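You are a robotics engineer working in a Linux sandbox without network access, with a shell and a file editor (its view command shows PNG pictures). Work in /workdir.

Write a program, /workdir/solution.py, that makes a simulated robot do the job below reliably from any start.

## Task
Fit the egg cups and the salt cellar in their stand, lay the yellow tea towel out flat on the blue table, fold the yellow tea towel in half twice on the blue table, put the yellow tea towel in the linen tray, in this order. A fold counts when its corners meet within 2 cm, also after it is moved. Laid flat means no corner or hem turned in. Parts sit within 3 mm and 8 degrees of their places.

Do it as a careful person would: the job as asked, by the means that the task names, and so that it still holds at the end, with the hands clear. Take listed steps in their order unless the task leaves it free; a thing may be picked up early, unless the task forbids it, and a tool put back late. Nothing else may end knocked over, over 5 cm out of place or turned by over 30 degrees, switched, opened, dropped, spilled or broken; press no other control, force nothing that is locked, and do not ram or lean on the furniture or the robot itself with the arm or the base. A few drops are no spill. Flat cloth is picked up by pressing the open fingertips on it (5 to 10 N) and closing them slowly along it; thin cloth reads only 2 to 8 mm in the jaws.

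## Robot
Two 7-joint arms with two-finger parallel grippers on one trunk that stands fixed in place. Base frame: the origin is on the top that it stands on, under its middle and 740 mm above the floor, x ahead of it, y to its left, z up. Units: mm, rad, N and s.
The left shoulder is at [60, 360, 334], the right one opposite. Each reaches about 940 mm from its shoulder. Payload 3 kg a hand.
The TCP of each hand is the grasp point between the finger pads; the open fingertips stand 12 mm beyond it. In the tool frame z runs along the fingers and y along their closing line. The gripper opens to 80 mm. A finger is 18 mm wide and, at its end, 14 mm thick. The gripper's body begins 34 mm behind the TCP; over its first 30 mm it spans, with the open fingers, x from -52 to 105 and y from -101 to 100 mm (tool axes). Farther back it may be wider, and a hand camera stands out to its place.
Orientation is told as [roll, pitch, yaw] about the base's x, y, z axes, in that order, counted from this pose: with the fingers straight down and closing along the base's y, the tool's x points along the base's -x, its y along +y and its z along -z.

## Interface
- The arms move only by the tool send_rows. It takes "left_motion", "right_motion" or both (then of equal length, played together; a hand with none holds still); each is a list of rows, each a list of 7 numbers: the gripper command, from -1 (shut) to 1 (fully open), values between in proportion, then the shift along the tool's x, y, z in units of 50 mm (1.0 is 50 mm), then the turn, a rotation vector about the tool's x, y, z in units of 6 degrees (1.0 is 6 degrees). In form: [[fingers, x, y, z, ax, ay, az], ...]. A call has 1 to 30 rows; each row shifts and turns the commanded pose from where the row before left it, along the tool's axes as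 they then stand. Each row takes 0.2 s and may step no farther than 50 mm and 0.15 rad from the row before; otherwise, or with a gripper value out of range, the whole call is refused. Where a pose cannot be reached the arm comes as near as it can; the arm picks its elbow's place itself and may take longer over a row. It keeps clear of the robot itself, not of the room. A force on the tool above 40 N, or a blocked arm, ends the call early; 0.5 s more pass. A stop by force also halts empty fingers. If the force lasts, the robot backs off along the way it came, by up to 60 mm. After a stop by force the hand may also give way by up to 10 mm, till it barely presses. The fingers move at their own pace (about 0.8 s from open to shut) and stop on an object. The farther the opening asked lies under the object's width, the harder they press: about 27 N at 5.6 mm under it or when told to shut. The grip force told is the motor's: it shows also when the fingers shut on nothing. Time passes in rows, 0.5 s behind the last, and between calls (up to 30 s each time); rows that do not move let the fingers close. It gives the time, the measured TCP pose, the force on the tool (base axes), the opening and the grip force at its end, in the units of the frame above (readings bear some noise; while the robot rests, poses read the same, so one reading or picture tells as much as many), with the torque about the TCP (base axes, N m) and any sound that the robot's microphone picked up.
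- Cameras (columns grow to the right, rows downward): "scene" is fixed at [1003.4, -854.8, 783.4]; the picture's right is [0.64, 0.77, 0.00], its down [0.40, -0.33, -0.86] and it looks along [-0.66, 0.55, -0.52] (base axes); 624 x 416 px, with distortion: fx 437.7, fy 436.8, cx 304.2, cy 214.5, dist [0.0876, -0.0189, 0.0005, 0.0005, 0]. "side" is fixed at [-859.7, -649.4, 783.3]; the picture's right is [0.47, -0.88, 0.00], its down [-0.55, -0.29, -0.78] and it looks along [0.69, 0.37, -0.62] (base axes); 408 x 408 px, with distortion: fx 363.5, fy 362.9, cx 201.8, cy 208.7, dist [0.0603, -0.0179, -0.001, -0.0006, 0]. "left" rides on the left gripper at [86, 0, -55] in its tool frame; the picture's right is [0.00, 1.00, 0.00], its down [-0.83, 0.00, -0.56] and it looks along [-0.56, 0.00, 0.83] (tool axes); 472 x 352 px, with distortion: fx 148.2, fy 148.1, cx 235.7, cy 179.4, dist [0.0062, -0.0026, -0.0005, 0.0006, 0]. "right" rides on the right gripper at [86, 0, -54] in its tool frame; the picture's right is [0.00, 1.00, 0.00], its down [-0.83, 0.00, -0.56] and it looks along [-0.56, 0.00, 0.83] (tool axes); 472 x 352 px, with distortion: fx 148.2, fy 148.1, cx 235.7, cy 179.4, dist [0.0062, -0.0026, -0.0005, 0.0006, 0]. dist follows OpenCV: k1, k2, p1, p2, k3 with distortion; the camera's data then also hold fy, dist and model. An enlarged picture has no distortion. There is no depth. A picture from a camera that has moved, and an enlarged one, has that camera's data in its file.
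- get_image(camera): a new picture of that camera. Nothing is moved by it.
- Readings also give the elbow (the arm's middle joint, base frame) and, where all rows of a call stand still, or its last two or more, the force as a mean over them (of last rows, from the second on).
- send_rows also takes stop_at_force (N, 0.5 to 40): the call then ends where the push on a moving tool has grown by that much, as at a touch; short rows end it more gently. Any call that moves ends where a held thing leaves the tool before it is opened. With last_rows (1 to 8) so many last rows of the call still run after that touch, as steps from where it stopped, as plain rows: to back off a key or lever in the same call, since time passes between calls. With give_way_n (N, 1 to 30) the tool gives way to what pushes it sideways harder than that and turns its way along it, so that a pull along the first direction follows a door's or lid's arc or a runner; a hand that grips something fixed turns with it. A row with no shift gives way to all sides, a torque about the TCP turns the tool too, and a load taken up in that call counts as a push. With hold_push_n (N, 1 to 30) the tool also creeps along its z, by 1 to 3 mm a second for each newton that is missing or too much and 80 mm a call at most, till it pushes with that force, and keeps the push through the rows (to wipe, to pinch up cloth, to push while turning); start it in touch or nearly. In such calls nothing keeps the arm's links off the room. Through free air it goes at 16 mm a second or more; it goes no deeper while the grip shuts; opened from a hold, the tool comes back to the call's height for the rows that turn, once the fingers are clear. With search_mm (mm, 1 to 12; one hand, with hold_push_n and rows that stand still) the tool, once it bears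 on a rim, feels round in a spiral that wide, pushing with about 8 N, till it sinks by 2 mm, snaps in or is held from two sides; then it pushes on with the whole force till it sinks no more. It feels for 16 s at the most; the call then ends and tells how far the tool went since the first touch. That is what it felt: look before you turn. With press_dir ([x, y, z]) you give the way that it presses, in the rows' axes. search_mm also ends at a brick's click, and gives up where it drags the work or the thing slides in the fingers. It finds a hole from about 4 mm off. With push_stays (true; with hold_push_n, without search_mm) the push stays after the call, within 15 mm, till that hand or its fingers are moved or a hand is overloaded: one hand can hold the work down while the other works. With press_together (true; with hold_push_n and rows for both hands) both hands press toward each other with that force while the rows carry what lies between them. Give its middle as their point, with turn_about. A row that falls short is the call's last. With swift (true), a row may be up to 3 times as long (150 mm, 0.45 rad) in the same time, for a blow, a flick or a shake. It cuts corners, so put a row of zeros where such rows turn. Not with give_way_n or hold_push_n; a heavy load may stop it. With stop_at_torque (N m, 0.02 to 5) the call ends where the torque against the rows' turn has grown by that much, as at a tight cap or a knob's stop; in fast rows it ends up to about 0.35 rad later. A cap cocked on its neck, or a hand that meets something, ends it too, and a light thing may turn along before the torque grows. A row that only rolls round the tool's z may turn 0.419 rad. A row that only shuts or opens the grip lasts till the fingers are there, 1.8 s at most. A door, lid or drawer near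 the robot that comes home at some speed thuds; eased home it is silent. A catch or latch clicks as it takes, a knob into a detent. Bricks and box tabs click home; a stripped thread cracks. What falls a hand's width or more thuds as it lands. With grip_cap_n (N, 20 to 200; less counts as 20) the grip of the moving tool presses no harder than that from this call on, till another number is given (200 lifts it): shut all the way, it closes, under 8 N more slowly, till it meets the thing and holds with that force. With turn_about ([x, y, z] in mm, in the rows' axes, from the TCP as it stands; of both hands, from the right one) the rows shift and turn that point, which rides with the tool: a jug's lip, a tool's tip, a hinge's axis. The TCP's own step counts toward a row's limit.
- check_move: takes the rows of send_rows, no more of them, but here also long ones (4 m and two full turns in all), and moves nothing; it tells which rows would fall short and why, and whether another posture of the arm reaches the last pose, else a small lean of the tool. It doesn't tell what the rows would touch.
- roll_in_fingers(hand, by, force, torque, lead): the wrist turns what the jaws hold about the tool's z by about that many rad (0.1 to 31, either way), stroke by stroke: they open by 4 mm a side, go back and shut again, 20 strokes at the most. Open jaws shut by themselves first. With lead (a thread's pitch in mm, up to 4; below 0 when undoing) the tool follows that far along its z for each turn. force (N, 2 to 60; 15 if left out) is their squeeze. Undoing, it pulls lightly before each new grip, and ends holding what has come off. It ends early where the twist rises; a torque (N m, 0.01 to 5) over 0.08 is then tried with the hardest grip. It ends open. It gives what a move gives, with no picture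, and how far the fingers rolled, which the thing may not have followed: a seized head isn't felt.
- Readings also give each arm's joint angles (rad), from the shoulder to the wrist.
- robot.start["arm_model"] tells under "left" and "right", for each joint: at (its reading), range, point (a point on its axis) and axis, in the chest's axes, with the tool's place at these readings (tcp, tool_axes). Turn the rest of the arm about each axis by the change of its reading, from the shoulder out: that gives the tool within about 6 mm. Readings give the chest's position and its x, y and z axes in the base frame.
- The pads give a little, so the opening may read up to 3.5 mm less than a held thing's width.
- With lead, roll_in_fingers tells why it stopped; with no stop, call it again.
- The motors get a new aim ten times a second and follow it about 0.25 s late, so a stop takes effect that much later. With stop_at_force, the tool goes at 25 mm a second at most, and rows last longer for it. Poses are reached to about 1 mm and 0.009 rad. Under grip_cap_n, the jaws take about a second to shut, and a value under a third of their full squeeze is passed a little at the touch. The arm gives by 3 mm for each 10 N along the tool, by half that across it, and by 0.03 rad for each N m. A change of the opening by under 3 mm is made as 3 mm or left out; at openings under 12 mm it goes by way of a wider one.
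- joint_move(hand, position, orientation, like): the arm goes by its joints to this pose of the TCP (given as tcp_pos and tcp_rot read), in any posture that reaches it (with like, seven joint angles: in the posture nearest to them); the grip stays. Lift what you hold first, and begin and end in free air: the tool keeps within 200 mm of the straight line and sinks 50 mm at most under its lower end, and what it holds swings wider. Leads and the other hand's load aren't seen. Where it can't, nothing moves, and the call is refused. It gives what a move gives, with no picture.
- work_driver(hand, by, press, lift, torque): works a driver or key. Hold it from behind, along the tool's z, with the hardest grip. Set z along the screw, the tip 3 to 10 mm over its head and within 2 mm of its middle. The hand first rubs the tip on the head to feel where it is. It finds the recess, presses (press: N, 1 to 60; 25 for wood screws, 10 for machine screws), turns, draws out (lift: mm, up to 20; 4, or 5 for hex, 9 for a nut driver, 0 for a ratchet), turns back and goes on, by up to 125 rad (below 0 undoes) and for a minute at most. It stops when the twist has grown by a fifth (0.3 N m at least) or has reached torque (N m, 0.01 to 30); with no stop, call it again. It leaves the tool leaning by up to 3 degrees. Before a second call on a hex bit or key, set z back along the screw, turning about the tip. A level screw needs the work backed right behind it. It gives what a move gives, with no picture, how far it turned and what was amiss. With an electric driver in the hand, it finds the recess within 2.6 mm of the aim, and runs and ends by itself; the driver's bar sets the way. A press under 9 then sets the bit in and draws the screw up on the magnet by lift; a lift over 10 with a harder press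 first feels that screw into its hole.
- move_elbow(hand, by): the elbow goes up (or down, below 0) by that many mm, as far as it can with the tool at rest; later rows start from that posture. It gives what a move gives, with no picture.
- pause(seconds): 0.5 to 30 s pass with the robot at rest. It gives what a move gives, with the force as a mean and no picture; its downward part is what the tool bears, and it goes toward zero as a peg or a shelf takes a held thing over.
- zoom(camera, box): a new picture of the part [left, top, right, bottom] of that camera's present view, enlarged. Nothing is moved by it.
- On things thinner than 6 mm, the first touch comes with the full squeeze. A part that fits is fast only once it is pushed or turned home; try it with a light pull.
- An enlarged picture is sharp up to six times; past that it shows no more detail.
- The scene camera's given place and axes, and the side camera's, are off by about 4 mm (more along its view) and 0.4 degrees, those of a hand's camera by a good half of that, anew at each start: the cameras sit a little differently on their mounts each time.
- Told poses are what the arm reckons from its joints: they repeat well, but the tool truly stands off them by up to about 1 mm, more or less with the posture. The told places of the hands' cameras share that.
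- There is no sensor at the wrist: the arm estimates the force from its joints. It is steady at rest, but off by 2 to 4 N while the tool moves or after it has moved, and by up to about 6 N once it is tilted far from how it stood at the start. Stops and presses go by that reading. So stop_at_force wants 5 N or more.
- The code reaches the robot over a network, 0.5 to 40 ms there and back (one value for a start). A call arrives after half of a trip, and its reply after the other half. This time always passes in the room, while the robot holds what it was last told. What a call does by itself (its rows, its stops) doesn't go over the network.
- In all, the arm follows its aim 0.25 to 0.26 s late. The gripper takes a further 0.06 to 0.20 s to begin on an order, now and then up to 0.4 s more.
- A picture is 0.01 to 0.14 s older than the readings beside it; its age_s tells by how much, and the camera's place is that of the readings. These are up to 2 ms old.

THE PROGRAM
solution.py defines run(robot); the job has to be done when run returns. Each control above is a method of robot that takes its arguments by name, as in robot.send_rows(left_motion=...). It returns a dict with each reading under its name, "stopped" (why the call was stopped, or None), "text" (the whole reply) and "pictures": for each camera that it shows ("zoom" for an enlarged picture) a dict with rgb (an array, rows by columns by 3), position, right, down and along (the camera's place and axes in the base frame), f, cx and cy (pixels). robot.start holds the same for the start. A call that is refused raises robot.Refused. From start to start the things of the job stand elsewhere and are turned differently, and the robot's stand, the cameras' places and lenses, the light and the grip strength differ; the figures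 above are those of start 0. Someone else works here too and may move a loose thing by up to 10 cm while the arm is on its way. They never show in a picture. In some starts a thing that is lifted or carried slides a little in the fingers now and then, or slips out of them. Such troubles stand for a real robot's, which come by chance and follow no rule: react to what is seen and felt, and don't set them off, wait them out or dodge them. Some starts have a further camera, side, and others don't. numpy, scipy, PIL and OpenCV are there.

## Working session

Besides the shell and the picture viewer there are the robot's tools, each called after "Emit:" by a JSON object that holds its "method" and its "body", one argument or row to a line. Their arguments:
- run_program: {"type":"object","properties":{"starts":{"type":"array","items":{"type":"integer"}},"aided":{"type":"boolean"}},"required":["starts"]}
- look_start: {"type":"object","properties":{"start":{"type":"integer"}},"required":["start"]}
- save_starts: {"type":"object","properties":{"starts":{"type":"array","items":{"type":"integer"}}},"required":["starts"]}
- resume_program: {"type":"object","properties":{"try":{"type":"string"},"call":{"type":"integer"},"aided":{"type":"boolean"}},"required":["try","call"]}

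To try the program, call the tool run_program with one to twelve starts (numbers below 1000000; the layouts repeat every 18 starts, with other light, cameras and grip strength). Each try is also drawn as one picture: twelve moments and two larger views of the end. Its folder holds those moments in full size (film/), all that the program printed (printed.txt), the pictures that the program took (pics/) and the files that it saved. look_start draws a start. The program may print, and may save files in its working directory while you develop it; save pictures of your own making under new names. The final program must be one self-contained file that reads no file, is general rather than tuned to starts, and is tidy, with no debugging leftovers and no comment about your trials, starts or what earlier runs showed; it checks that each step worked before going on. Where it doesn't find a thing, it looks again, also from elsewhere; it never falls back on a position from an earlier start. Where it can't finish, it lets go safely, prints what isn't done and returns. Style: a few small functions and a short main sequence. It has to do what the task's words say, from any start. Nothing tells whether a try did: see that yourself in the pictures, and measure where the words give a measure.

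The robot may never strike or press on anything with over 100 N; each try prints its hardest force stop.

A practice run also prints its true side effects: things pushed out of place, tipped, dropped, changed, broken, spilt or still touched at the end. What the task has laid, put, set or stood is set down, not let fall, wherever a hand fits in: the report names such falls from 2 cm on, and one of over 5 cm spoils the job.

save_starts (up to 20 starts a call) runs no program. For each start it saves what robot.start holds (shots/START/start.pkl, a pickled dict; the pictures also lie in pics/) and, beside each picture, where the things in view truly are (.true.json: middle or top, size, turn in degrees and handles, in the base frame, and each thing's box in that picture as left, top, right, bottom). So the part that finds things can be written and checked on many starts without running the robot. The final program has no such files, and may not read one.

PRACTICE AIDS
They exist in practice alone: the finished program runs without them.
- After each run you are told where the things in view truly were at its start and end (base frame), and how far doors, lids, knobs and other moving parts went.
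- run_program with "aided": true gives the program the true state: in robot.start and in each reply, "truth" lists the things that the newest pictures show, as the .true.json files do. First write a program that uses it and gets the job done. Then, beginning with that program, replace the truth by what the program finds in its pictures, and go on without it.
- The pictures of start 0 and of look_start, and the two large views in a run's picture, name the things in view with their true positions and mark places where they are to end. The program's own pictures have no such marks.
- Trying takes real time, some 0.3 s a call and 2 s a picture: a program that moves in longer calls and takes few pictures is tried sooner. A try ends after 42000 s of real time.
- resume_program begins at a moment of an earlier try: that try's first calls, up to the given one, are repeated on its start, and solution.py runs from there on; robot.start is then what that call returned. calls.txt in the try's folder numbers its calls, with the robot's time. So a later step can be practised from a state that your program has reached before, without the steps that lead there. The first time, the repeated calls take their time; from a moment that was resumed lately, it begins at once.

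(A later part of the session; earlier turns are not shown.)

```bash
cd /workdir/dev; cat parts/a_motion.py parts/g_main.py parts/f1_tray.py; cat devlib.py clothdev.py e25.py
```

```text
import itertools

import cv2
import numpy as np
from scipy import ndimage, optimize
from scipy.spatial.transform import Rotation

HANDS = ("left", "right")
OTHER = {"left": "right", "right": "left"}
SHOULDER = {"left": np.array([60.0, 360.0, 334.0]), "right": np.array([60.0, -360.0, 334.0])}
SIDE = {"left": 1.0, "right": -1.0}
DOWN = np.diag([-1.0, 1.0, -1.0])
UP = np.array([0.0, 0.0, 1.0])
QUARTERS = np.array([(-1, 1), (1, 1), (1, -1), (-1, -1)], float)


class Trouble(Exception):
    """A step did not work."""


# ---------------------------------------------------------------- geometry

def unit(v):
    v = np.asarray(v, float)
    return v / np.maximum(np.linalg.norm(v, axis=-1, keepdims=True), 1e-9)


def length(v):
    return np.linalg.norm(v, axis=-1)


def heading(angle):
    return np.stack([np.cos(angle), np.sin(angle)], -1)


def angle_of(v):
    return np.arctan2(v[..., 1], v[..., 0])


def across(v):
    """The vector turned a quarter turn to the left."""
    return np.stack([-v[..., 1], v[..., 0]], -1)


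def lifted(xy, z=0.0):
    xy = np.asarray(xy, float)
    return np.concatenate([xy, np.broadcast_to(np.asarray(z, float)[..., None], xy[..., :1].shape)], -1)


def turned(v, angle):
    return np.asarray(v, float) @ np.array([heading(angle), across(heading(angle))])


def lattice(low, high, step):
    return np.dstack(np.meshgrid(*[np.arange(a, b, step) for a, b in zip(low, high)], indexing="ij"))


def wrap(angle, near=0.0, period=2 * np.pi):
    return (angle - near + period / 2) % period + near - period / 2


def pose(xy, z, yaw, lean=(0.0, 0.0)):
    """A hand's pose: the TCP, the heading of its camera, and the way its fingers lean (rad)."""
    return np.array([xy[0], xy[1], z, yaw, lean[0], lean[1]], float)


def shifted(p, dx=0.0, dy=0.0, dz=0.0):
    return p + np.array([dx, dy, dz, 0.0, 0.0, 0.0])


def axes_of(p):
    """The tool's axes, as columns, of one pose or of several."""
    _, _, _, yaw, lean_x, lean_y = np.reshape(p, (-1, 6)).T
    turn = Rotation.from_rotvec(np.c_[lean_y, -lean_x, 0 * yaw]) * Rotation.from_rotvec(yaw[:, None] * UP)
    return (turn.as_matrix() @ DOWN).reshape(*np.shape(p)[:-1], 3, 3)


def bearing(hand, xy):
    """The direction of a point as seen from an arm's foot."""
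    return wrap(angle_of(np.asarray(xy)[..., :2] - SHOULDER[hand][:2]), -0.7)


def wrist_yaw(hand, xy, yaw):
    """The yaw, give or take whole turns, that lies within the wrist's range at that point."""
    return wrap(yaw, bearing(hand, xy) - 0.785 * SIDE[hand])


# ---------------------------------------------------------------- the robot

class Rig:
    """The robot, with the poses and openings that its hands were last told."""

    def __init__(self, robot):
        self.robot = robot
        self.state = robot.start
        self.aim = {h: self.measured(h, bearing(h, self.state[h + "_tcp_pos"]) - 0.785 * SIDE[h]) for h in HANDS}
        self.opening = {h: min(self.width(h), 80.0) if self.width(h) > 15 else 0.0 for h in HANDS}

    def call(self, name, **arguments):
        reply = getattr(self.robot, name)(**arguments)
        if "left_tcp_pos" in reply:
            self.state = reply
        return reply

    def measured(self, hand, near=None):
        axes = Rotation.from_euler("xyz", self.state[hand + "_tcp_rot"]).as_matrix() @ DOWN
        lean = unit(axes[:2, 2]) * np.arctan2(length(axes[:2, 2]), -axes[2, 2])
        twist = axes_of(pose((0, 0), 0, 0, lean)).T @ axes
        yaw = wrap(np.arctan2(twist[0, 1], twist[0, 0]), self.aim[hand][3] if near is None else near)
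        return np.array([*self.state[hand + "_tcp_pos"], yaw, *lean])

    def width(self, hand):
        return self.state[hand + "_width"]

    def force(self, hand):
        return np.array(self.state[hand + "_wrist_force"])

    def holds(self, hand):
        return self.opening[hand] == 0 and self.width(hand) > 0.8

    def rows(self, paths, step, turn):
        """Rows that take the hands through their poses in step with each other."""
        rows = {h: [] for h in paths}
        last = {h: self.aim[h] for h in paths}
        for goals in zip(*paths.values()):
            legs = {h: g - last[h] for h, g in zip(paths, goals)}
            count = max(max(length(d[:3]) / step, length(d[3:]) / turn) for d in legs.values())
            count = max(1, int(np.ceil(count - 1e-6)))
            for h, d in legs.items():
                poses = last[h] + np.linspace(0, 1, count + 1)[:, None] * d
                axes = axes_of(poses)
                back = axes[:-1].transpose(0, 2, 1)
                shifts = (back @ np.diff(poses[:, :3], axis=0)[..., None])[..., 0] / 50
                turns = Rotation.from_matrix(back @ axes[1:]).as_rotvec() / np.radians(6)
                rows[h] += np.c_[np.full(count, self.opening[h] / 40 - 1), shifts, turns].tolist()
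                last[h] = poses[-1]
        return rows

    def move(self, paths, step=48.0, **options):
        """Takes each hand through its list of poses. Tells why it stopped early, else None."""
        rows = self.rows(paths, step, 0.14)
        for first in range(0, len(next(iter(rows.values()))), 30):
            reply = self.call("send_rows", **{h + "_motion": r[first:first + 30] for h, r in rows.items()}, **options)
            why = reply["stopped"] or next((key for key in reply if "short" in key), None)
            if why:
                self.aim.update({h: self.measured(h) for h in paths})
                return why
            self.aim.update({h: self.measured(h, self.aim[h][3] - sum(r[6] for r in rows[h][first:first + 30]) * np.radians(6))
                             for h in paths})
        self.aim.update({h: np.array(path[-1], float) for h, path in paths.items()})
        return None

    def go(self, paths, step=48.0, **options):
        """Like move, but sees to it that the hands arrive."""
        for _ in range(3):
            why = self.move(paths, step, **options)
            if why and "short" not in why and "left the tool" not in why:
                raise Trouble(why)
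            if all(length(self.measured(h)[:3] - path[-1][:3]) < 4 for h, path in paths.items()):
                return
            self.aim.update({h: self.measured(h) for h in paths})
            paths = {h: path[-1:] for h, path in paths.items()}
        raise Trouble("a hand cannot get to its place")

    def shift(self, hands, dx=0.0, dy=0.0, dz=0.0, step=48.0):
        self.go({h: [shifted(self.aim[h], dx, dy, dz)] for h in hands}, step)

    def rise(self, hands, dz, step=14.0):
        """Lifts hands off what they pressed on; that may take more than one try."""
        goals = {h: [shifted(self.aim[h], dz=dz)] for h in hands}
        if self.move(goals, step) and self.move(goals, step):
            self.go(goals, step)

    def raise_elbows(self, hands=HANDS):
        """Brings back up the elbows that have swung out to a side."""
        for h in hands:
            elbow = (self.state[h + "_elbow"] - SHOULDER[h])[:2]
            if abs(across(heading(bearing(h, self.aim[h]))) @ elbow) > 35:
                self.call("move_elbow", hand=h, by=200)

    def jaws(self, openings, drift=None, **options):
        """Takes the fingers through lists of openings; the hands drift by so much for each millimetre of these."""
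        rows = {h: [] for h in openings}
        for h, widths in openings.items():
            for width in widths:
                shift = np.r_[drift[h] * (width - self.opening[h]), 0.0] if drift else np.zeros(3)
                rows[h].append([float(width) / 40 - 1, *(shift @ axes_of(self.aim[h]) / 50).tolist(), 0, 0, 0])
                self.opening[h], self.aim[h] = float(width), shifted(self.aim[h], *shift)
        why = self.call("send_rows", **{h + "_motion": r for h, r in rows.items()}, **options)["stopped"]
        if why or options:
            self.aim.update({h: self.measured(h) for h in rows})
        return why

    def can(self, paths):
        rows = self.rows(paths, 400.0, 1.2)
        try:
            return "short" not in self.call("check_move", **{h + "_motion": r for h, r in rows.items()})["text"]
        except self.robot.Refused:
            return False

    def grip(self, hands, opening, **options):
        return self.jaws({h: [opening] for h in hands}, **options)


# ---------------------------------------------------------------- the job

def find_towel(rig, table):
    """The towel on the blue table, fetched there if need be, and the way in which a corner is known to lie."""
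    try:
        patch = survey(rig, table)
        if patch.area > 12000:
            return patch, None
    except Trouble:
        pass
    rest(rig, table, "left")
    fetch_towel(rig, table)
    return survey(rig, table), (1.0, 0.25)


def fold_towel(rig, table):
    """Lays the towel out and folds it twice; if anything goes wrong, it begins again."""
    for _ in range(6):
        try:
            patch = flatten(rig, table, *find_towel(rig, table))
            return fold(rig, table, fold(rig, table, patch, 1), 2)
        except Trouble as trouble:
            print("Beginning again with the towel, because", trouble)
            let_go(rig, table)
    raise Trouble("the towel is not folded")


def do_job(rig):
    table = find_table(rig)
    fill_stand(rig, table)
    see_tray(rig, table)
    home = np.r_[table.tray]
    slide_tray(rig, table, TRAY_ASIDE)
    load_tray(rig, table, fold_towel(rig, table))
    slide_tray(rig, table, (160.0, 250.0, home[2]), home)
    rest(rig, table, "left")


# ---------------------------------------------------------------- moving the tray

TRAY_ASIDE = np.array([180.0, 505.0, 0.0])
TRAY_FLOOR = 5.0


def see_tray(rig, table):
    """Looks down on the tray, from further places if it is not where it was."""
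    centre, angle = table.tray
    for spot in (centre, (150.0, 380.0), (150.0, 150.0)):
        if hover(rig, table, "left", np.maximum(spot, (120, 0)), 350, -np.pi / 2):
            view = look(rig, "left", square(table.at(spot), 260, 15))
            found = TRAY.fit([view], table.at(centre), angle + table.angle)
            if found[2] < 0.6:
                found = TRAY.find([view], lambda grid, _: length(table.of(grid) - centre) < 170)
            if found[2] > 0.4:
                table.tray = table.of(found[0]), wrap(found[1] - table.angle, angle, np.pi)
                return view
    raise Trouble("the tray is not to be seen")


def rim_poses(table, places):
    """The left hand's poses on the rim of a long side while the tray goes through places: x, y and turn."""
    options = []
    for turn, pitch, along in itertools.product((0.0, np.pi), (0.0, 0.15, -0.2, -0.4), (0.0, 40.0, 80.0)):
        points = table.at([place[:2] + turned((along, -113.0), place[2]) for place in places])
        yaws = places[:, 2] + table.angle + turn
        middles = bearing("left", points) - 0.785
        yaws = yaws + 2 * np.pi * np.round((middles - yaws).mean() / (2 * np.pi))
        poses = np.array([pitched(point, 26.0, yaw, pitch) for point, yaw in zip(points, yaws)])
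        crowding = 45 - gap(hand_balls(poses[:, :3], axes_of(poses)), np.vstack([MAST_BALLS, foot_balls("left")]))
        cost = strain("left", poses) + np.maximum(0, crowding) + 200 * np.maximum(0, abs(yaws - middles) - 2.4)
        options.append((cost.max() + 20 * abs(pitch) + along / 10, poses))
    return min(options, key=lambda option: option[0])[1]


def slide_tray(rig, table, *places):
    """Takes the tray by its rim and slides it through places, as often as it takes to get it to the last one."""
    hand = "left"
    rest(rig, table, "right")
    for _ in range(5):
        see_tray(rig, table)
        miss = np.r_[table.tray] - places[-1]
        if length(miss[:2]) < 9 and abs(miss[2]) < 0.06:
            return
        places = places if length(miss[:2]) > 60 else places[-1:]
        corners = np.array([np.r_[table.tray], *places])
        way = np.vstack([np.linspace(a, b, 4, endpoint=False) for a, b in zip(corners, corners[1:])] + [corners[-1]])
        poses = rim_poses(table, way)
        joints, costs = present_space(rig, table, hand).best_postures(shifted(poses[0], dz=100)[None, None])
        if not np.isfinite(costs[0]) or not travel(rig, table, hand, joints[0]):
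            break
        poses[:, 3] += wrap(poses[0, 3], rig.aim[hand][3]) - poses[0, 3]
        rig.opening[hand] = 44.0
        rig.go({hand: [shifted(poses[0], dz=26)]}, step=18.0)
        if not rig.move({hand: [poses[0]]}, stop_at_force=10.0):
            rig.grip([hand], 0.0)
            if rig.holds(hand):
                rig.move({hand: list(poses[1:])}, step=16.0)
                table.tray = (way[k := length(poses - rig.aim[hand]).argmin(), :2], way[k, 2])
            rig.aim[hand] = rig.measured(hand)
            rig.grip([hand], 24.0)
        rig.rise([hand], 130, step=26.0)
    raise Trouble("the tray cannot be brought to its place")

# ======================= development only
import os, time, builtins, traceback, pickle
np.set_printoptions(precision=1, suppress=True, linewidth=200, formatter={'float': lambda v: '%.1f' % v, 'int': lambda v: '%d' % v})
def log(*a):
    with open('log.txt', 'a') as f: builtins.print(*a, file=f)
def rep(*a):
    log('REP',*a)
    with open('rep.txt','a') as f: builtins.print(*a,file=f)
def S(a): return str(np.round(np.asarray(a,float)).astype(int).tolist()).replace(' ','')
try: START = int(os.getcwd().split('start')[-1])
except Exception: START = 0
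VAR = START // 18
class Dev:
    truth = {}; n = 0; t0 = time.time(); k = 0; tag = ''; table = None; cams = {}
def note_truth(r):
    for name in {t['name'] for t in r.get('truth') or []}:
        Dev.truth[name] = [t for t in r['truth'] if t['name'] == name]
_call = Rig.call
def dev_call(self, name, **k):
    t = time.time(); r = _call(self, name, **k); note_truth(r); Dev.n += 1
    if name == 'check_move':
        if 'short' in r['text']: log('#%d' % Dev.n, 'check', r['text'][:260].replace('\n', ' | '))
    elif name in ('zoom','get_image'):
        p=next(iter(r['pictures'].values())) if name=='get_image' else r['pictures']['zoom']; Dev.k+=1; f='s%02d_%s_%s'%(Dev.k,Dev.tag,k['camera'][0])
        cv2.imwrite(f+'.png',np.ascontiguousarray(p['rgb'][:,:,::-1])); log('#%d'%Dev.n,f)
        pickle.dump(({a:b for a,b in p.items() if a!='rgb'},{a:b for a,b in self.state.items() if a not in('pictures','truth')},dict(Dev.truth)),open(f+'.pkl','wb'))
    elif 'left_tcp_pos' in r:
        hs = [h for h in HANDS if h + '_motion' in k or k.get('hand') == h] or list(HANDS); T=Dev.table
        def P(h):
            m=self.measured(h); return np.r_[T.of(m),m[2],np.degrees(m[3]-T.angle),np.degrees(m[4:]@T.axes.T)] if T else np.r_[m[:3],np.degrees(m[3:])]
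        log('#%d' % Dev.n, name[:9], 't', r['t'], *['%s %s F%s w%s/%s q%s e%s' % (h[0], P(h), S(r[h + '_wrist_force']), r[h + '_width'], r[h + '_grip_force'], str([round(v, 2) for v in r[h + '_joint angles']]).replace(' ', ''), S(r[h + '_elbow'])) for h in hs],
            (r['stopped'] or '')[:90], *[(a, r[a]) for a in r if 'short' in a or 'sound' in a or 'heard' in a])
        if r['stopped'] and 'its limit' in r['stopped']: rep('!%s #%d'%(r['stopped'].split(' at ')[1][:5],Dev.n),Dev.tag)
    return r
Rig.call = dev_call
def snap(rig, tag, xy=(190,100), z=0, r=380, cam='scene'):
    old=Dev.tag; Dev.tag=tag
    if cam not in Dev.cams: Dev.cams[cam] = rig.robot.start['pictures'].get(cam) or rig.call('get_image', camera=cam)['pictures'][cam]
    p = Dev.cams[cam]; d = np.r_[Dev.table.at(xy),z] - p['position']; z = d @ p['along']; u = p['f'] * (d @ p['right']) / z + p['cx']; v = p['f'] * (d @ p['down']) / z + p['cy']; w = p['f'] * r / z
    H, W = p['rgb'].shape[:2]; w=min(w,W/2); u=np.clip(u,w,W-w); v=np.clip(v,w*H/W,H-w*H/W)
    rig.call('zoom', camera=cam, box=[float(u - w), float(v - w * H / W), float(u + w), float(v + w * H / W)]); Dev.tag=old
def guarded(f):
    def run(robot):
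        note_truth(robot.start)
        try: f(robot)
        except Exception as e:
            log(traceback.format_exc()); rep('EXC #%d'%Dev.n, repr(e)[:150], [x.name for x in traceback.extract_tb(e.__traceback__)][2:])
        log('REAL', int(time.time() - Dev.t0))
    return run
def true_table():
    t=Dev.truth['blue table'][0]; Dev.table=Table(t['top'][:2],wrap(np.radians(t['yaw'])+np.pi/2)); return Dev.table
def tw(): return Dev.truth['yellow tea towel'][0]
def tc(): c=np.array(tw()['own_corners']); return np.c_[Dev.table.of(c),c[:,2]]
def tell(tag,*more):
    if 'yellow tea towel' not in Dev.truth: return rep(tag,*more)
    c=tc(); rep(tag,'#%d'%Dev.n,tw()['lies_open'],'top',int(tw()['top_z']),S([length(c[i]-c[i-1]) for i in range(4)]),*more); log('corners',S(c))
def gaps(): c=tc(); return S([length(c[i]-c[j]) for i,j in((0,3),(1,2),(0,1),(2,3),(0,2),(1,3))])
def watch(name,after=None):
    f=globals()[name]
    def g(*a,**k):
        old=Dev.tag; Dev.tag=name if name not in('survey','towel_on_table','pinch','stretch') else old; log('>>',name)
        try: r=f(*a,**k)
        finally: Dev.tag=old
        if after: after(r,*a,**k)
        return r
    globals()[name]=g
def true_tray(T):
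    t=Dev.truth['linen tray inside'][0]; return np.r_[T.of(t['top']),wrap(np.radians(t['yaw'])-T.angle+np.pi/2,T.tray[1] if T.tray else 0,np.pi)]
def w_survey(p,rig,T,hands=HANDS,*a,**k):
    c=tc()
    if len(hands)==2: tell('sv','A%.2f'%(p.area/TOWEL.prod()),S(p.size),'mis%d'%p.misfit(p.size),'err',S([length(c[:,:2]-x).min() for x in p.corners]))
watch('survey',w_survey)
watch('pinch',lambda r,rig,T,spots,*a,**k: rep('pinch',Dev.tag,*[h[0]+str(rig.width(h)) for h in spots]))
watch('stretch',lambda r,*a: rep('span',int(r)))
watch('pinch_tip',lambda r,rig,T,h,p,tip,*a: log('tip',S(tip),'err',int(length(tc()[:,:2]-tip).min())))
watch('see_tray',lambda r,rig,T: log('tray',S(np.r_[T.tray]*[1,1,57.3]),'err',F1((np.r_[T.tray]-true_tray(T))*[1,1,57.3])))
watch('slide_tray',lambda r,rig,T,*a: rep('tray #%d'%Dev.n,S(true_tray(T)*[1,1,57.3])))
watch('release_fold',lambda r,rig,T: None)
watch('fold',lambda r,*a: rep('FOLD',gaps()))
watch('load_tray',lambda r,rig,T,p: (snap(rig,'loaded',T.tray[0],0,220),tell('LOADED',gaps())))
for n in 'fetch_towel hold_diagonal hold_long_edge lay_out pinch_corners pinch_middle pinch_fold lay_hanging'.split(): watch(n)
watch('flatten',lambda r,rig,*a: snap(rig,'flat'))
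_ft=find_table
def find_table(rig): Dev.table=_ft(rig); return Dev.table
_smooth=smooth_out
def smooth_out(rig,T,way):
    V=START%3; w=way@T.axes
    if V==0: return _smooth(rig,T,way)
    rig.move({h:[np.r_[rig.aim[h][:2],tip_drop(rig.aim[h])+3,rig.aim[h][3:]]] for h in HANDS},step=3.)
    if V==1:
        rig.jaws({h:[0,0,0,14,22,30,38,46,54,54] for h in HANDS},dict.fromkeys(HANDS,w/2),hold_push_n=4.)
    else:
        rig.grip(HANDS,30.)
        rig.move({h:[rig.aim[h]]*4+[shifted(rig.aim[h],*(-w*14)),shifted(rig.aim[h],*(w*18))] for h in HANDS},step=7.,hold_push_n=4.)
    rig.aim.update({h:rig.measured(h) for h in HANDS}); rig.rise(HANDS,30)
def fold_towel(rig, table):
    for i in range(2):
        try:
            patch = flatten(rig, table, *find_towel(rig, table))
            return fold(rig, table, fold(rig, table, patch, 1), 2)
        except Trouble as trouble:
            print(trouble,gaps()); snap(rig,'trouble'); let_go(rig, table)
            if 'meet' in str(trouble): break
    raise Trouble("the towel is not folded")
@guarded
def run(robot):
    rig=Rig(robot)
    try: do_job(rig); snap(rig,'end',Dev.table.tray[0],0,220); tell('END',gaps())
    finally: rep('t',int(rig.state['t']))
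```

```bash
cd /workdir/dev; cat parts/c_vision.py parts/d_table.py; cat cupdev.py tv.py rp.sh lg.sh cat.py; cat e22.py e23.py
```

```text
# ---------------------------------------------------------------- pictures

CAMERA_PLACE = np.array([86.0, 0.0, -55.0])
CAMERA_AXES = np.array([[0.0, 1.0, 0.0], [-0.83, 0.0, -0.56], [-0.56, 0.0, 0.83]])


class View:
    """A picture, as brightness, warmth (red over blue) and yellowness (green over the two), all logarithmic."""

    def __init__(self, picture, state, hand=None):
        self.position = np.array(picture["position"], float)
        self.axes = np.array([picture[key] for key in ("right", "down", "along")], float)
        self.matrix = np.array([picture["f"], picture.get("fy", picture["f"]), picture["cx"], picture["cy"]])
        self.dist = np.array(picture.get("dist", np.zeros(5)), float)
        red, green, blue = np.moveaxis(np.log(picture["rgb"] + np.float32(6)), -1, 0)
        self.colour = np.dstack([(red + green + blue) / 3, red - blue, 2 * green - red - blue]).astype(np.float32)
        self.size = np.array(red.shape[::-1])
        self.nearness = self.hiding(state, hand)

    def pixels(self, points):
        local = (np.asarray(points, float) - self.position) @ self.axes.T
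        flat = local[..., :2] / np.maximum(local[..., 2:], 1e-3)
        r2 = np.minimum(dot(flat, flat), 6.0)
        return flat * (1 + self.dist[0] * r2 + self.dist[1] * r2 ** 2) * self.matrix[:2] + self.matrix[2:]

    def hiding(self, state, hand):
        """For each pixel, one over the distance of the arm or the mast that it shows."""
        balls = [arm_balls(h, state[h + "_joint angles"])[:-len(HAND_BALLS) - 2 if h == hand else None] for h in HANDS]
        balls = np.vstack(balls + [MAST_BALLS] + [foot_balls(h) for h in HANDS])
        grid = np.dstack(np.meshgrid(*[np.arange(0, n, 4.0) + 1.5 for n in self.size]))
        rays = unit(lifted((grid - self.matrix[2:]) / self.matrix[:2], 1.0) @ self.axes)
        way = balls[:, :3] - self.position
        hits = rays @ way.T > np.sqrt(np.maximum(length(way) ** 2 - balls[:, 3] ** 2, 1.0))
        nearness = (hits / np.maximum(length(way) - balls[:, 3] / 2, 1.0)).max(-1)
        if hand:
            x, y, z = np.moveaxis(rays @ Rotation.from_euler("xyz", state[hand + "_tcp_rot"]).as_matrix() @ DOWN, -1, 0)
            nearness[(-x > 1.05 * z) & (abs(y) < -0.8 * x) | (-x > 2.0 * z)] = 1.0
        return cv2.resize(nearness.astype(np.float32), tuple(self.size), interpolation=cv2.INTER_LINEAR)

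    def sample(self, points):
        """The colours at a grid of points, and which of them can be seen."""
        at = np.clip(self.pixels(points), -9, 9999).astype(np.float32).reshape(len(points), -1, 2)
        colour = cv2.remap(self.colour, at, None, cv2.INTER_LINEAR, borderMode=cv2.BORDER_REPLICATE)
        nearness = cv2.remap(self.nearness, at, None, cv2.INTER_LINEAR, borderValue=1.0).reshape(points.shape[:-1])
        return colour.reshape(points.shape), nearness * length(points - self.position) < 1


def zoomed(rig, camera, pixels, size):
    """A picture that is enlarged to those pixels of a camera's view."""
    pixels = np.clip(pixels, 0, size)
    half = np.clip(size * max(np.ptp(pixels, axis=0) / size) / 2 + size / 100, size / 12, size / 2)
    middle = np.clip((pixels.min(0) + pixels.max(0)) / 2, half, size - half)
    picture = rig.call("zoom", camera=camera, box=np.r_[middle - half, middle + half].round().tolist())["pictures"]["zoom"]
    return View(picture, rig.state, camera if camera in HANDS else None)


def look(rig, hand, points=None):
    """A picture by a hand's camera: whole, or enlarged to the given points."""
    if points is None:
        return View(rig.call("get_image", camera=hand)["pictures"][hand], rig.state, hand)
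    lens, tool = rig.robot.start["pictures"][hand], rig.measured(hand)
    local = ((points - tool[:3]) @ axes_of(tool) - CAMERA_PLACE) @ CAMERA_AXES.T
    pixels = local[:, :2] / np.maximum(local[:, 2:], 1.0) * lens["f"] + [lens["cx"], lens["cy"]]
    return zoomed(rig, hand, pixels, np.array(lens["rgb"].shape[1::-1]))


def fixed_views(rig, points):
    """Pictures by the cameras that are fixed in the room, enlarged to the given points."""
    views = []
    for camera in set(rig.robot.start["pictures"]) - set(HANDS):
        lens = View(rig.robot.start["pictures"][camera], rig.state)
        views.append(zoomed(rig, camera, lens.pixels(points), lens.size))
    return views


def inside(points, centre, angle, half):
    """How far points lie inside a rectangle."""
    return (half - abs(turned(points - centre, -angle))).min(-1)


class Box:
    """A rectangular thing: its half sides, the heights of its rim, and whether it is warmer than what is round it."""

    def __init__(self, half, heights, warm):
        self.half, self.heights, self.sign = np.array(half), heights, 1.0 if warm else -1.0
        self.step = self.half.min() / 16
        self.normals = np.repeat([(1.0, 0.0), (0.0, 1.0), (-1.0, 0.0), (0.0, -1.0)], 30, axis=0)
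        self.outline = (self.normals + across(self.normals) * np.tile(np.linspace(-0.85, 0.85, 30), 4)[:, None]) * self.half

    def edges(self, views, centre, angle, width):
        """How plainly its edges show at that place, and what share of them is in view."""
        points, normals = centre + turned(self.outline, angle), turned(self.normals, angle)
        probes = points[:, None] + normals[:, None] * width * np.array([-1.5, -1, -0.5, 0.5, 1, 1.5])[:, None]
        total, counts = 0.0, 0
        for view in views:
            facing = dot(view.position[:2] - points, normals) > 0
            colour, seen = view.sample(lifted(probes, np.where(facing, *self.heights)))
            total += (seen.all(1) * np.tanh(self.sign * (colour[:, :3, 1] - colour[:, 3:, 1]).mean(1) / 0.6)).sum()
            counts += seen.all(1)
        return total / max(counts.sum(), 40), (counts > 0).mean()

    def fit(self, views, centre, angle):
        """Its middle and its turn, from a near guess, and how plainly it shows there."""
        size = self.half.mean()
        place = np.r_[centre, angle * size]
        for width in self.step * np.array([1.2, 0.35]):
            place = optimize.minimize(
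                lambda v: -self.edges(views, v[:2], v[2] / size, width)[0], place, method="Nelder-Mead",
                options={"initial_simplex": place + np.eye(4, 3) * width, "xatol": width / 20, "fatol": 1e-3}).x
        plain, share = self.edges(views, place[:2], place[2] / size, self.step)
        return place[:2], place[2] / size, plain * min(1.0, share / 0.5)

    def find(self, views, allowed):
        """Like fit, without a guess. allowed tells at which points, and with which turn, its middle may be."""
        grid = lattice((-800, -1100), (1300, 1100), self.step)
        samples = [view.sample(lifted(grid, self.heights[1])) for view in views]
        warmth = sum(seen * np.clip((colour[..., 1] - 0.15) / 0.2, -1, 1) for colour, seen in samples)
        warmth = (self.sign * warmth / np.sqrt(np.maximum(sum(seen for _, seen in samples), 1))).astype(np.float32)
        reach = (int(length(self.half) / self.step) + 5) * self.step
        patch = lattice((-reach, -reach), (reach + 1, reach + 1), self.step)
        found = []
        for angle in np.radians(np.arange(-90, 90 if np.ptp(self.half) else 0, 4.0)):
            depth = inside(patch, 0.0, angle, self.half) / self.step
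            kernel = np.select([depth > 3, depth > -3], [0.25, np.clip(2 * depth, -1, 1)]).astype(np.float32)
            score = np.where(allowed(grid, angle), cv2.filter2D(warmth, -1, kernel, borderType=cv2.BORDER_CONSTANT), -np.inf)
            found.append((score.max(), *grid.reshape(-1, 2)[score.argmax()], angle))
        _, x, y, angle = max(found)
        return self.fit(views, (x, y), angle)


# ---------------------------------------------------------------- the table

TABLE_HALF = np.array([375.0, 625.0])
TRAY_HALF = np.array([162.5, 117.5])
TABLE = Box(TABLE_HALF, (-25.0, 0.0), False)
TRAY = Box(TRAY_HALF, (12.0, 30.0), True)
STAND = Box((66.0, 66.0), (0.0, 16.0), True)


def tip_drop(p):
    """How far the fingertips stand under the TCP."""
    return 12 * np.cos(length(p[..., 4:])) + 9 * np.sin(abs(dot(p[..., 4:], heading(p[..., 3]))[..., 0]))


def strain(hand, poses):
    """By how much poses leave the arm too folded, too stretched, or with its elbow far behind the shoulder."""
    along = axes_of(poses)[..., 2]
    flange = poses[..., :3] - HAND * along - SHOULDER[hand]
    wrist = flange - WRIST * unit(flange - dot(flange, along) * along)
    span = length(wrist)
    bend = np.arccos(np.clip((span ** 2 + 327 ** 2 - 393 ** 2) / (654 * span), -1, 1))
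    elbow = 327 * np.cos(np.arctan2(wrist[..., 2], length(wrist[..., :2])) + bend)
    return np.maximum(0, np.maximum(236 - span, span - 675)) + np.maximum(0, -110 - elbow)


class Table:
    """The blue table, with a frame of its own: x toward its front edge, y along it to the left."""

    def __init__(self, centre, angle):
        self.centre, self.angle = np.asarray(centre, float), angle
        self.axes = np.array([heading(angle), across(heading(angle))])
        self.obstacles = MAST_BALLS
        self.tray = self.stand = None
        self.eased = 0.0

    def at(self, xy):
        return self.centre + np.asarray(xy, float) @ self.axes

    def of(self, point):
        return (np.asarray(point, float)[..., :2] - self.centre) @ self.axes.T

    def pose(self, hand, xy, z, yaw, free=False):
        """A pose that leans no more than the arm needs: along its heading or, if free, along the arm."""
        xy = self.at(xy)
        yaw = wrist_yaw(hand, xy, yaw + self.angle)
        leans = np.arange(-0.62 - min(z, 200) / 500, 0.36 + min(z, 400) / 450, 0.02).round(2)
        leans = np.r_[0.0, leans]
        poses = np.tile(pose(xy, z, yaw), (len(leans), 1))
        poses[:, 4:] = leans[:, None] * heading(bearing(hand, xy) if free else yaw)
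        crowding = np.maximum(0, 8 - gap(hand_balls(poses[:, :3], axes_of(poses)), self.obstacles))
        return poses[np.argmin(strain(hand, poses) + 3 * crowding + 10 * abs(leans))]

    def facing(self, hand, xy, yaw):
        """Of the two headings along a line, the one that suits the arm and turns the hand toward the other."""
        def cost(y):
            return strain(hand, self.pose(hand, xy, 15, y)) + abs(wrap(y + SIDE[hand] * np.pi / 2))
        return min((yaw, yaw + np.pi), key=cost)

    def pair(self, centre, span, z, turn=0.0):
        """Poses of the hands face to face: side by side, or after a quarter turn with the left one nearer."""
        way = heading(np.pi / 2 + turn) * span / 2
        poses = {h: self.pose(h, centre + SIDE[h] * way, z, turn - SIDE[h] * np.pi / 2, z > 100) for h in HANDS}
        return {h: p if span > 260 or p[4:].any() else np.r_[p[:4], 0.08 * heading(p[3])] for h, p in poses.items()}


def find_table(rig):
    """The table, on which both arms stand, and the tray on it."""
    views = [View(picture, rig.state, name if name in HANDS else None) for name, picture in rig.robot.start["pictures"].items()]
    centre, angle, _ = TABLE.find(views, lambda grid, angle: np.minimum(
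        *[inside(SHOULDER[h][:2], grid, angle, TABLE_HALF) for h in HANDS]) > 20)
    table = Table(centre, angle)
    centre, angle, _ = TRAY.find(views, lambda grid, _: inside(table.of(grid), 0, 0, TABLE_HALF) > 100)
    table.tray = table.of(centre), wrap(angle - table.angle, 0, np.pi)
    return table


def follow(rig, pairs, step=48.0):
    rig.go({h: [pair[h] for pair in pairs] for h in pairs[0]}, step)


def lift(rig, table, hands, z, step=48.0):
    """Takes hands straight up, if they are lower than that."""
    low = [h for h in hands if rig.aim[h][2] < z - 1]
    poses = {h: table.pose(h, table.of(rig.aim[h]), z, rig.aim[h][3] - table.angle) for h in low}
    if low:
        rig.go({h: [np.r_[p[:3], rig.aim[h][3], p[4:]]] for h, p in poses.items()}, step)


def swing(rig, hand, goal, radius, z):
    """Takes a hand to a pose on an arc round its own foot."""
    start = rig.aim[hand]
    first, last = bearing(hand, start), bearing(hand, goal)
    shares = np.linspace(0, 1, int(abs(last - first) / 0.45) + 2)[1:-1]
    lean = np.clip((z - 450) / 550, 0, 0.55)
    arc = [pose(SHOULDER[hand][:2] + heading(b) * radius, z, start[3] + (goal[3] - start[3]) * k, heading(b) * lean)
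           for k, b in zip(shares, first + (last - first) * shares)]
    rig.go({hand: arc + [goal]})
    rig.raise_elbows([hand])


def top_view(views, points):
    """The colours at a grid of points, each from the views that look down on it most steeply, less the table's."""
    total, weights = 0.0, 1e-12
    for view in views:
        colour, seen = view.sample(points)
        if seen.sum() > 50:
            bare = seen & (colour[..., 1] < np.percentile(colour[seen, 1], 15) + 0.1)
            weight = seen * unit(view.position - points)[..., 2] ** 12
            total, weights = total + weight[..., None] * (colour - np.median(colour[bare], axis=0)), weights + weight
    return (total / np.atleast_3d(weights) + np.zeros(points.shape)).astype(np.float32), weights > 1e-9


def disc(radius):
    return cv2.getStructuringElement(cv2.MORPH_ELLIPSE, (2 * radius + 1, 2 * radius + 1))


def main_part(mask, weights):
    """The connected part of a mask that has the most weight, with its holes filled."""
    labels, count = ndimage.label(mask)
    if not count:
        return mask > 0
    return ndimage.binary_fill_holes(labels == 1 + np.argmax(ndimage.sum(weights, labels, range(1, count + 1))))
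def truth_of(kind): return np.array([t['centre'] for t in Dev.truth['banded egg cup' if kind is CUP else 'blue salt cellar']])
def true_stand(): t=Dev.truth['egg cup stand'][0]; return np.array(t['centre'][:2]),np.radians(t['yaw'])
def perr(kind,xy): P=truth_of(kind)[:,:2]; return (nearest(P,xy)-xy)
def F1(a): return str(np.round(np.asarray(a,float),1).tolist()).replace(' ','')
def w_sp(st,rig,T,*a):
    rep('survey #%d t%d'%(Dev.n,rig.state['t']),st.whole,'stand',S(st.stand[0]-true_stand()[0]),'seated',len(st.seated),'loose',*['%s%d'%('c' if p.kind is CUP else 's',length(perr(p.kind,p.xy))) for p in st.loose])
watch('survey_parts',w_sp)
watch('look_closely',lambda r,rig,h,p,reach: log('close',F1(perr(p.kind,r)),F1(r-p.xy)))
watch('take_part',lambda r,rig,p,re: log('took',re.hand,'cost',int(re.cost),'w',rig.width(re.hand)))
watch('round_edge',lambda r,v,g,reach,z,rad,*a: log('edge',rad,F1(r-g),'true',F1(nearest(holes_of(true_stand(),CUP if rad>15 else SALT),r)-r if z==STAND_TOP else perr(CUP if rad>15 else SALT,r))))
watch('refit_stand',lambda r,rig,h,st: log('refit',F1(st.stand[0]-true_stand()[0]),F1(np.degrees(wrap(st.stand[1]-true_stand()[1],0,np.pi/2)))))
def w_seat(r,rig,st,kind,re):
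    P=truth_of(kind); k=np.argmin(length(P[:,:2]-re.low[:2])); rep('seat #%d'%Dev.n,re.hand[0],'p%.1f'%length(re.low[4:]),len(st.seated),'off %.0f z%d'%(length(holes_of(true_stand(),kind)-P[k,:2]).min(),P[k,2]))
watch('seat_part',w_seat)
watch('set_down',lambda r,rig,h,kind,low: rep('set_down #%d'%Dev.n,h[0],S(Dev.table.of(low))))
watch('ease_stand',lambda r,rig,T,st: log("eased",T.eased))
watch('move_part'); watch('choose_reaches',lambda r,*a: log('options',[(t.hand[0],round(length(t.low[4:]),1),int(t.cost),int(p.cost),d) for t,p,d in r[:8]]))
watch('travel',lambda r,*a: r or log('NO WAY'))
def print(*a): rep('P#%d'%Dev.n,*a)
# tv.py run:start:from-to ... -> rectified top views of the surveys
exec(open('/workdir/dev/ld.py').read()); import re,util
ims=[]; step=float(sys.argv[2])
for a in sys.argv[3:]:
    r,s,rg=a.split(':'); R='/workdir/runs/%s_start%s/'%(r,s); ranges=[[int(x) for x in (q+'-'+q).split('-')[:2]] for q in rg.split(',')]; L=[(int(m[1]),m[2]) for m in re.finditer(r'^#(\d+) (s\d+_\S*_[lr])$',open(R+'log.txt').read(),re.M)]
    T=tab({t['name']:[t] for t in util.truth(int(s)%18)}); groups=[]
    for n,f in L:
        if groups and groups[-1][-1][0]==n-1: groups[-1].append((n,f))
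        else: groups.append([(n,f)])
    for G in groups:
        if not any(lo<=n<=hi for lo,hi in ranges for n,_ in G) or 'tray' in G[0][1] and 'load' not in G[0][1]: continue
        g=lattice((-60,-230),(400,430),step); tot=0; W=1e-12
        for n,f in G:
            V,st,tr=loadv(R+f+'.png'); P=lifted(T.at(g)); c,seen=V.sample(P); w=(seen*unit(V.position-P)[...,2]**30)[...,None]; tot=tot+w*rgb_of(c); W=W+w
        im=(tot/W).astype(np.uint8).copy(); C=np.array(tr['yellow tea towel'][0]['own_corners'])
        for j,p in enumerate(T.of(C)):
            q=tuple(((p-[-60,-230])/step)[::-1].astype(int).tolist()); cv2.circle(im,q,1,(255,0,0),-1); cv2.putText(im,'%d'%j,(q[0]+3,q[1]),0,.35,(255,0,0),1)
        cv2.putText(im,'%s #%d'%(s,G[-1][0]),(2,12),0,.45,(255,255,255),1); ims.append(im)
tile(ims,int(sys.argv[1])); print(len(ims))
#!/bin/bash
# rp.sh run exclude-regex : compact reports
for s in $(ls -d /workdir/runs/$1_start* | sort -V); do echo "== ${s##*start}: $(grep -vE "${2:-^ZZZ}" $s/rep.txt | sed -E "s/Looking again, because //; s/Beginning again with the towel, because //; s/pinch pinch_/p_/; s/pinch fetch_towel/p_fetch/; s/'g', //g; s/ True stand/ /" | cut -c1-${3:-150} | tr '\n' ';')"; done
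#!/bin/bash
# lg.sh rundir from-line-regex : short log
grep -v '^  ' /workdir/runs/$1/log.txt | sed -E 's/ q\[[^]]*\] e\[[^]]*\]//g; s/send_rows/rows/; s/\.0([] ,])/\1/g; s/ -0([] ,])/ 0\1/g' | awk "/$2/{f=1} f" | cut -c1-${3:-250}
import sys,cv2,numpy as np
# cat.py out cols height files...
out,cols,h=sys.argv[1],int(sys.argv[2]),int(sys.argv[3])
ims=[]
for f in sys.argv[4:]:
    im=cv2.imread(f); im=cv2.resize(im,(int(im.shape[1]*h/im.shape[0]),h),interpolation=cv2.INTER_AREA if im.shape[0]>h else cv2.INTER_CUBIC)
    cv2.putText(im,f.split('/')[-1][:-4],(3,14),0,.45,(0,0,255),1); ims.append(im)
rows=[np.hstack(ims[i:i+cols]) for i in range(0,len(ims),cols)]
W=max(r.shape[1] for r in rows)
cv2.imwrite(out,np.vstack([np.pad(r,((0,0),(0,W-r.shape[1]),(0,0))) for r in rows]))
PITCHES=np.array([0,.2,-.2,.4,-.4,.6,-.6,.8,-.8])
def backed(p,by): return shifted(p,*(-axes_of(p)[:,2]*by))
def plan(rig,T,hand,xy,z,things,pick):
    low=np.array([pitched(xy,z,y,p) for p in PITCHES for y in YAWS]); up=low.copy(); up[:,2]+=80 if pick else 72; up[:,:2]-=pick*85*axes_of(low)[:,:2,2]
    Q,c=best_postures(rig,T,hand,np.stack([up,low],1),things)
    c=(c+np.nan_to_num(abs(Q[:,6]-joints_of(rig,hand)[6]))).reshape(len(PITCHES),-1); k=c.argmin(1)+np.arange(len(PITCHES))*len(YAWS)
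    return low[k],Q[k],c.min(1)
def field(T,xy,r,z=0): return lifted(xy+QUARTERS*r,z)
def park(rig,T,h): hover(rig,T,h,*{'left':((100,400),380,-np.pi/2),'right':((20,-830),330,-2.)}[h])
@guarded
def run(robot):
    rig=Rig(robot); T=true_table(); rng=np.random.default_rng(START)
    PARK={}
    for h,xy,z in(('left',(100,400),380),('right',(20,-830),330)): Q,c=best_postures(rig,T,h,np.array([[pose(T.at(xy),z,y)] for y in YAWS])); PARK[h]=Q[c.argmin()]
    Dev.tag='tray'; park(rig,T,'left'); look(rig,'left')
    foot=T.of(SHOULDER['right']); b=angle_of(np.array([100,-200])-foot); Dev.tag='over'
    for d in(1.2,-.9,0):
        ok=hover(rig,T,'right',foot+300*heading(b+d),380,b+d+np.pi); rep('lookout',d,ok)
        if ok: look(rig,'right'); look(rig,'right',lifted(T.at([(-150,-600),(-150,0),(380,0),(380,-600)])))
    s=Dev.truth['egg cup stand'][0]; H=[np.array(s['centre'][:2])+turned(q*40,np.radians(s['yaw'])) for q in QUARTERS]; H.sort(key=lambda p:length(p-SHOULDER['right'][:2])); H.append(np.array(s['centre'][:2]))
    P=sorted([np.array(t['centre'][:2]) for t in Dev.truth['banded egg cup']],key=lambda p:length(p-H[4]))+[np.array(Dev.truth['blue salt cellar'][0]['centre'][:2])]; rep(len(P)); H=H[5-len(P):]; last='right'
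    for k,(p,hole) in enumerate(zip(P,H)):
        cup=k<len(P)-1; z=46 if cup else 62; opts={}
        th=np.array([(*o,30,24) for o in P[k+1:-1]+H[:k]]+[(*P[-1],54,16)]*cup).reshape(-1,4)
        real=rig.state
        for h in HANDS:
            rig.state=dict(real); rig.state[OTHER[h]+'_joint angles']=PARK[OTHER[h]]
            A=plan(rig,T,h,p,z,th,True); B=plan(rig,T,h,hole,z+5,th,False); c=A[2]+B[2]+40*abs(PITCHES)+8*(h!=last); j=c.argmin(); opts[h]=(c[j],j,A[0][j],A[1][j],B[0][j],B[1][j])
        rig.state=real; h=min(opts,key=lambda h:opts[h][0]); c,j,a,qa,b,qb=opts[h]; rep(k,h[0],'pitch',PITCHES[j],int(c),'#%d'%Dev.n)
        if h!=last: park(rig,T,last); last=h
        try:
            Dev.tag='pick'; rig.grip([h],64 if cup else 50); assert travel(rig,T,h,qa); up=rig.aim[h]; a[3]=wrap(a[3],rig.aim[h][3])
            look(rig,h,field(T,p,70,30)); now=min([np.array(t['centre'][:2]) for t in Dev.truth['banded egg cup' if cup else 'blue salt cellar']],key=lambda x:length(x-p))
            if length(now-p)>3: rep('moved',S(now-p)); a[:2]=now
            rig.go({h:[backed(a,45),a]},step=24); rig.grip([h],0); w=rig.width(h); rig.go({h:[shifted(a,dz=12),up]},step=30)
            Dev.tag='place'; assert travel(rig,T,h,qb); b[3]=wrap(b[3],rig.aim[h][3]); look(rig,h,field(T,H[-1],85,16))
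            e=heading(rng.uniform(0,7))*(0,1.5,3,4)[(k+START)%4]; b[:2]+=e; b[2]=z+16+3; rig.go({h:[b]},step=24); t=rig.state['t']
            why=rig.move({h:[b]},hold_push_n=8.,search_mm=5.,press_dir=(-UP@axes_of(b)).tolist()); log(rig.state['text'][-600:]); m=rig.aim[h]=rig.measured(h)
            rep(' w',w,'e',e,'->',m[:2]-hole,'z%.1f'%(m[2]-z),'t%.0f'%(rig.state['t']-t),(why or '')[:70])
            rig.grip([h],w+12); rig.go({h:[shifted(m,dz=72)]},step=30); Dev.tag='done'; look(rig,h,field(T,H[-1],85,30))
        except Trouble as e:
            rep('TROUBLE #%d'%Dev.n,e); rig.grip([h],64); rig.shift([h],dz=80)
    rep('end',*[S([*(np.array(t['centre'][:2])-min(H,key=lambda x:length(x-t['centre'][:2]))),t['foot_top_z'][0],t['tilt']]) for t in Dev.truth['banded egg cup']+Dev.truth['blue salt cellar']],'t',rig.state['t'])
import re
def probe(rig,h,centre,b,z,rel,pitch,r0=300,r1=70,tag=''):
    yaw=b+rel; P=[pitched(centre+heading(b)*r,z,wrist_yaw(h,centre+heading(b)*r0,yaw),pitch) for r in np.arange(r0,r1-1,-10.)]
    rows=rig.rows({h:[shifted(P[0],dz=120)]+P},400.,1.2)[h]; n=len(rows)-len(P)
    try: r=rig.robot.check_move(**{h+'_motion':rows[:30]})
    except rig.robot.Refused as e: return 'REF'
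    t=r['text']; log(tag,h,z,round(rel,1),pitch,n,t[:500].replace('\n',' | '),{k:v for k,v in r.items() if k not in('text','truth')})
    m=re.search(r'rows? (\d+)',t)
    return str(r0-10*(int(m.group(1))-1-n)) if m and 'short' in t else 'ok'
@guarded
def run(robot):
    rig=Rig(robot); T=true_table(); F=SHOULDER['right'][:2]; s=np.array(Dev.truth['egg cup stand'][0]['centre'][:2]); b=angle_of(s-F)
    hover(rig,T,'left',(100,400),380,-np.pi/2); hover(rig,T,'right',T.of(F+heading(b)*330),300,b-T.angle)
    for z in(55,125):
        for rel in(0,np.pi,np.pi/2): rep('own',z,round(rel,1),*['%.1f:%s'%(p,probe(rig,'right',F,b,z,rel,p,280)) for p in(-.8,-.4,0,.4,.8)])
    hover(rig,T,'right',(20,-830),330,-2.); hover(rig,T,'left',(200,-100),300,-np.pi/2)
    for z in(55,125):
        for rel in(0,np.pi,np.pi/2): rep('other',z,round(rel,1),*['%.1f:%s'%(p,probe(rig,'left',F,b+.3,z,rel,p,300)) for p in(-.8,-.4,0,.4,.8)])
    for z in(55,125,300):
        rep('mast',z,*['%.1f:%s'%(rel,probe(rig,'left',np.zeros(2),.3,z,rel,0,220,0)) for rel in(0,np.pi,np.pi/2)])
```

```bash
cd /workdir/runs; for s in 111 113 115; do echo == $s; tail -n 12 029_start$s/rep.txt; grep -n ">> pinch_middle" 029_start$s/log.txt; ls 029_start$s | tail -n 22 | grep png; done; sed -n '436,475p' 029_start111/calls.txt | cut -c1-100
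```

```text
== 111
sv #400 0.95 top 18 [504,348,497,328] A0.99 [339,494] mis10 err [6,8,4,7]
pinch pinch_corners l3.0 r3.0
span 487
sv #419 0.96 top 22 [494,329,486,343] A1.04 [354,504] mis11 err [29,34,4,6]
pinch pinch_middle l2.8 r2.8
sv #437 0.51 top 10 [6,353,6,352] A0.53 [258,349] mis5 err [259,4,3,258]
FOLD [6,6,353,352,359,346]
pinch pinch_middle l4.0 r3.8
sv #457 0.27 top 26 [4,16,47,51] A0.28 [181,241] mis10 err [296,209,0,163]
P#457 the corners of the folded towel do not meet [4,47,16,51,54,13]
t 795
EXC #459 Trouble('the towel is not folded') ['do_job', 'fold_towel']
697:>> pinch_middle
724:>> pinch_middle
s69_pinch_corners_r.png
s70_pinch_corners_l.png
s71_pinch_corners_r.png
s72_flatten_l.png
s73_flatten_r.png
s74_flat_s.png
s75_fold_l.png
s76_fold_r.png
s77_fold_l.png
s78_fold_r.png
s79_trouble_s.png
== 113
sv #455 0.98 top 14 [501,334,505,354] A1.02 [342,502] mis9 err [5,4,11,5]
!52 N  #461 pinch_middle
pinch pinch_middle l19.8 r20.0
sv #467 0.91 top 19 [463,341,457,354] A0.95 [347,460] mis8 err [7,3,11,3]
pinch pinch_middle l2.6 r3.2
sv #488 0.51 top 18 [34,354,11,354] A0.53 [259,345] mis5 err [237,4,1,251]
FOLD [34,11,354,354,344,363]
pinch pinch_middle l3.4 r12.0
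sv #510 0.35 top 33 [210,42,197,21] A0.34 [201,252] mis44 err [263,92,2,159]
P#510 the corners of the folded towel do not meet [210,197,42,21,232,176]
t 910
EXC #512 Trouble('the towel is not folded') ['do_job', 'fold_towel']
736:>> pinch_middle
754:>> pinch_middle
786:>> pinch_middle
s69_flatten_r.png
s70_flatten_l.png
s71_flatten_r.png
s72_flat_s.png
s73_fold_l.png
s74_fold_r.png
s75_fold_l.png
s76_fold_r.png
s77_fold_l.png
s78_fold_r.png
s79_trouble_s.png
== 115
sv #297 0.98 top 12 [508,348,506,336] A1.03 [352,509] mis8 err [24,1,1,5]
!49 N  #303 pinch_middle
pinch pinch_middle l48.8 r48.5
sv #309 0.97 top 11 [501,349,506,339] A1.02 [356,505] mis8 err [24,2,3,5]
pinch pinch_middle l3.0 r2.6
sv #327 0.51 top 9 [3,355,8,349] A0.53 [257,352] mis3 err [255,5,3,258]
FOLD [3,8,355,349,349,355]
pinch pinch_middle l5.0 r10.9
sv #347 0.35 top 43 [171,47,243,31] A0.34 [203,248] mis27 err [263,70,3,153]
P#347 the corners of the folded towel do not meet [171,243,47,31,199,216]
t 579
EXC #349 Trouble('the towel is not folded') ['do_job', 'fold_towel']
508:>> pinch_middle
526:>> pinch_middle
554:>> pinch_middle
s53_pinch_corners_r.png
s54_flatten_l.png
s55_flatten_r.png
s56_flat_s.png
s57_fold_l.png
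s58_fold_r.png
s59_fold_l.png
s60_fold_r.png
s61_fold_l.png
s62_fold_r.png
s63_trouble_s.png
436 756.2 s zoom
437 756.3 s zoom
438 759.5 s send_rows
439 760.7 s send_rows
440 762.0 s send_rows
441 763.5 s send_rows
442 774.4 s send_rows
443 775.5 s send_rows
444 777.0 s send_rows
445 777.8 s move_elbow
446 780.9 s send_rows
447 781.9 s move_elbow
448 785.4 s send_rows
449 786.9 s send_rows
450 788.2 s send_rows
451 789.3 s send_rows
452 790.0 s send_rows
453 791.5 s send_rows
454 792.7 s joint_move
455 794.1 s joint_move
456 794.1 s zoom
457 794.2 s zoom
458 794.2 s zoom
459 795.2 s send_rows
```

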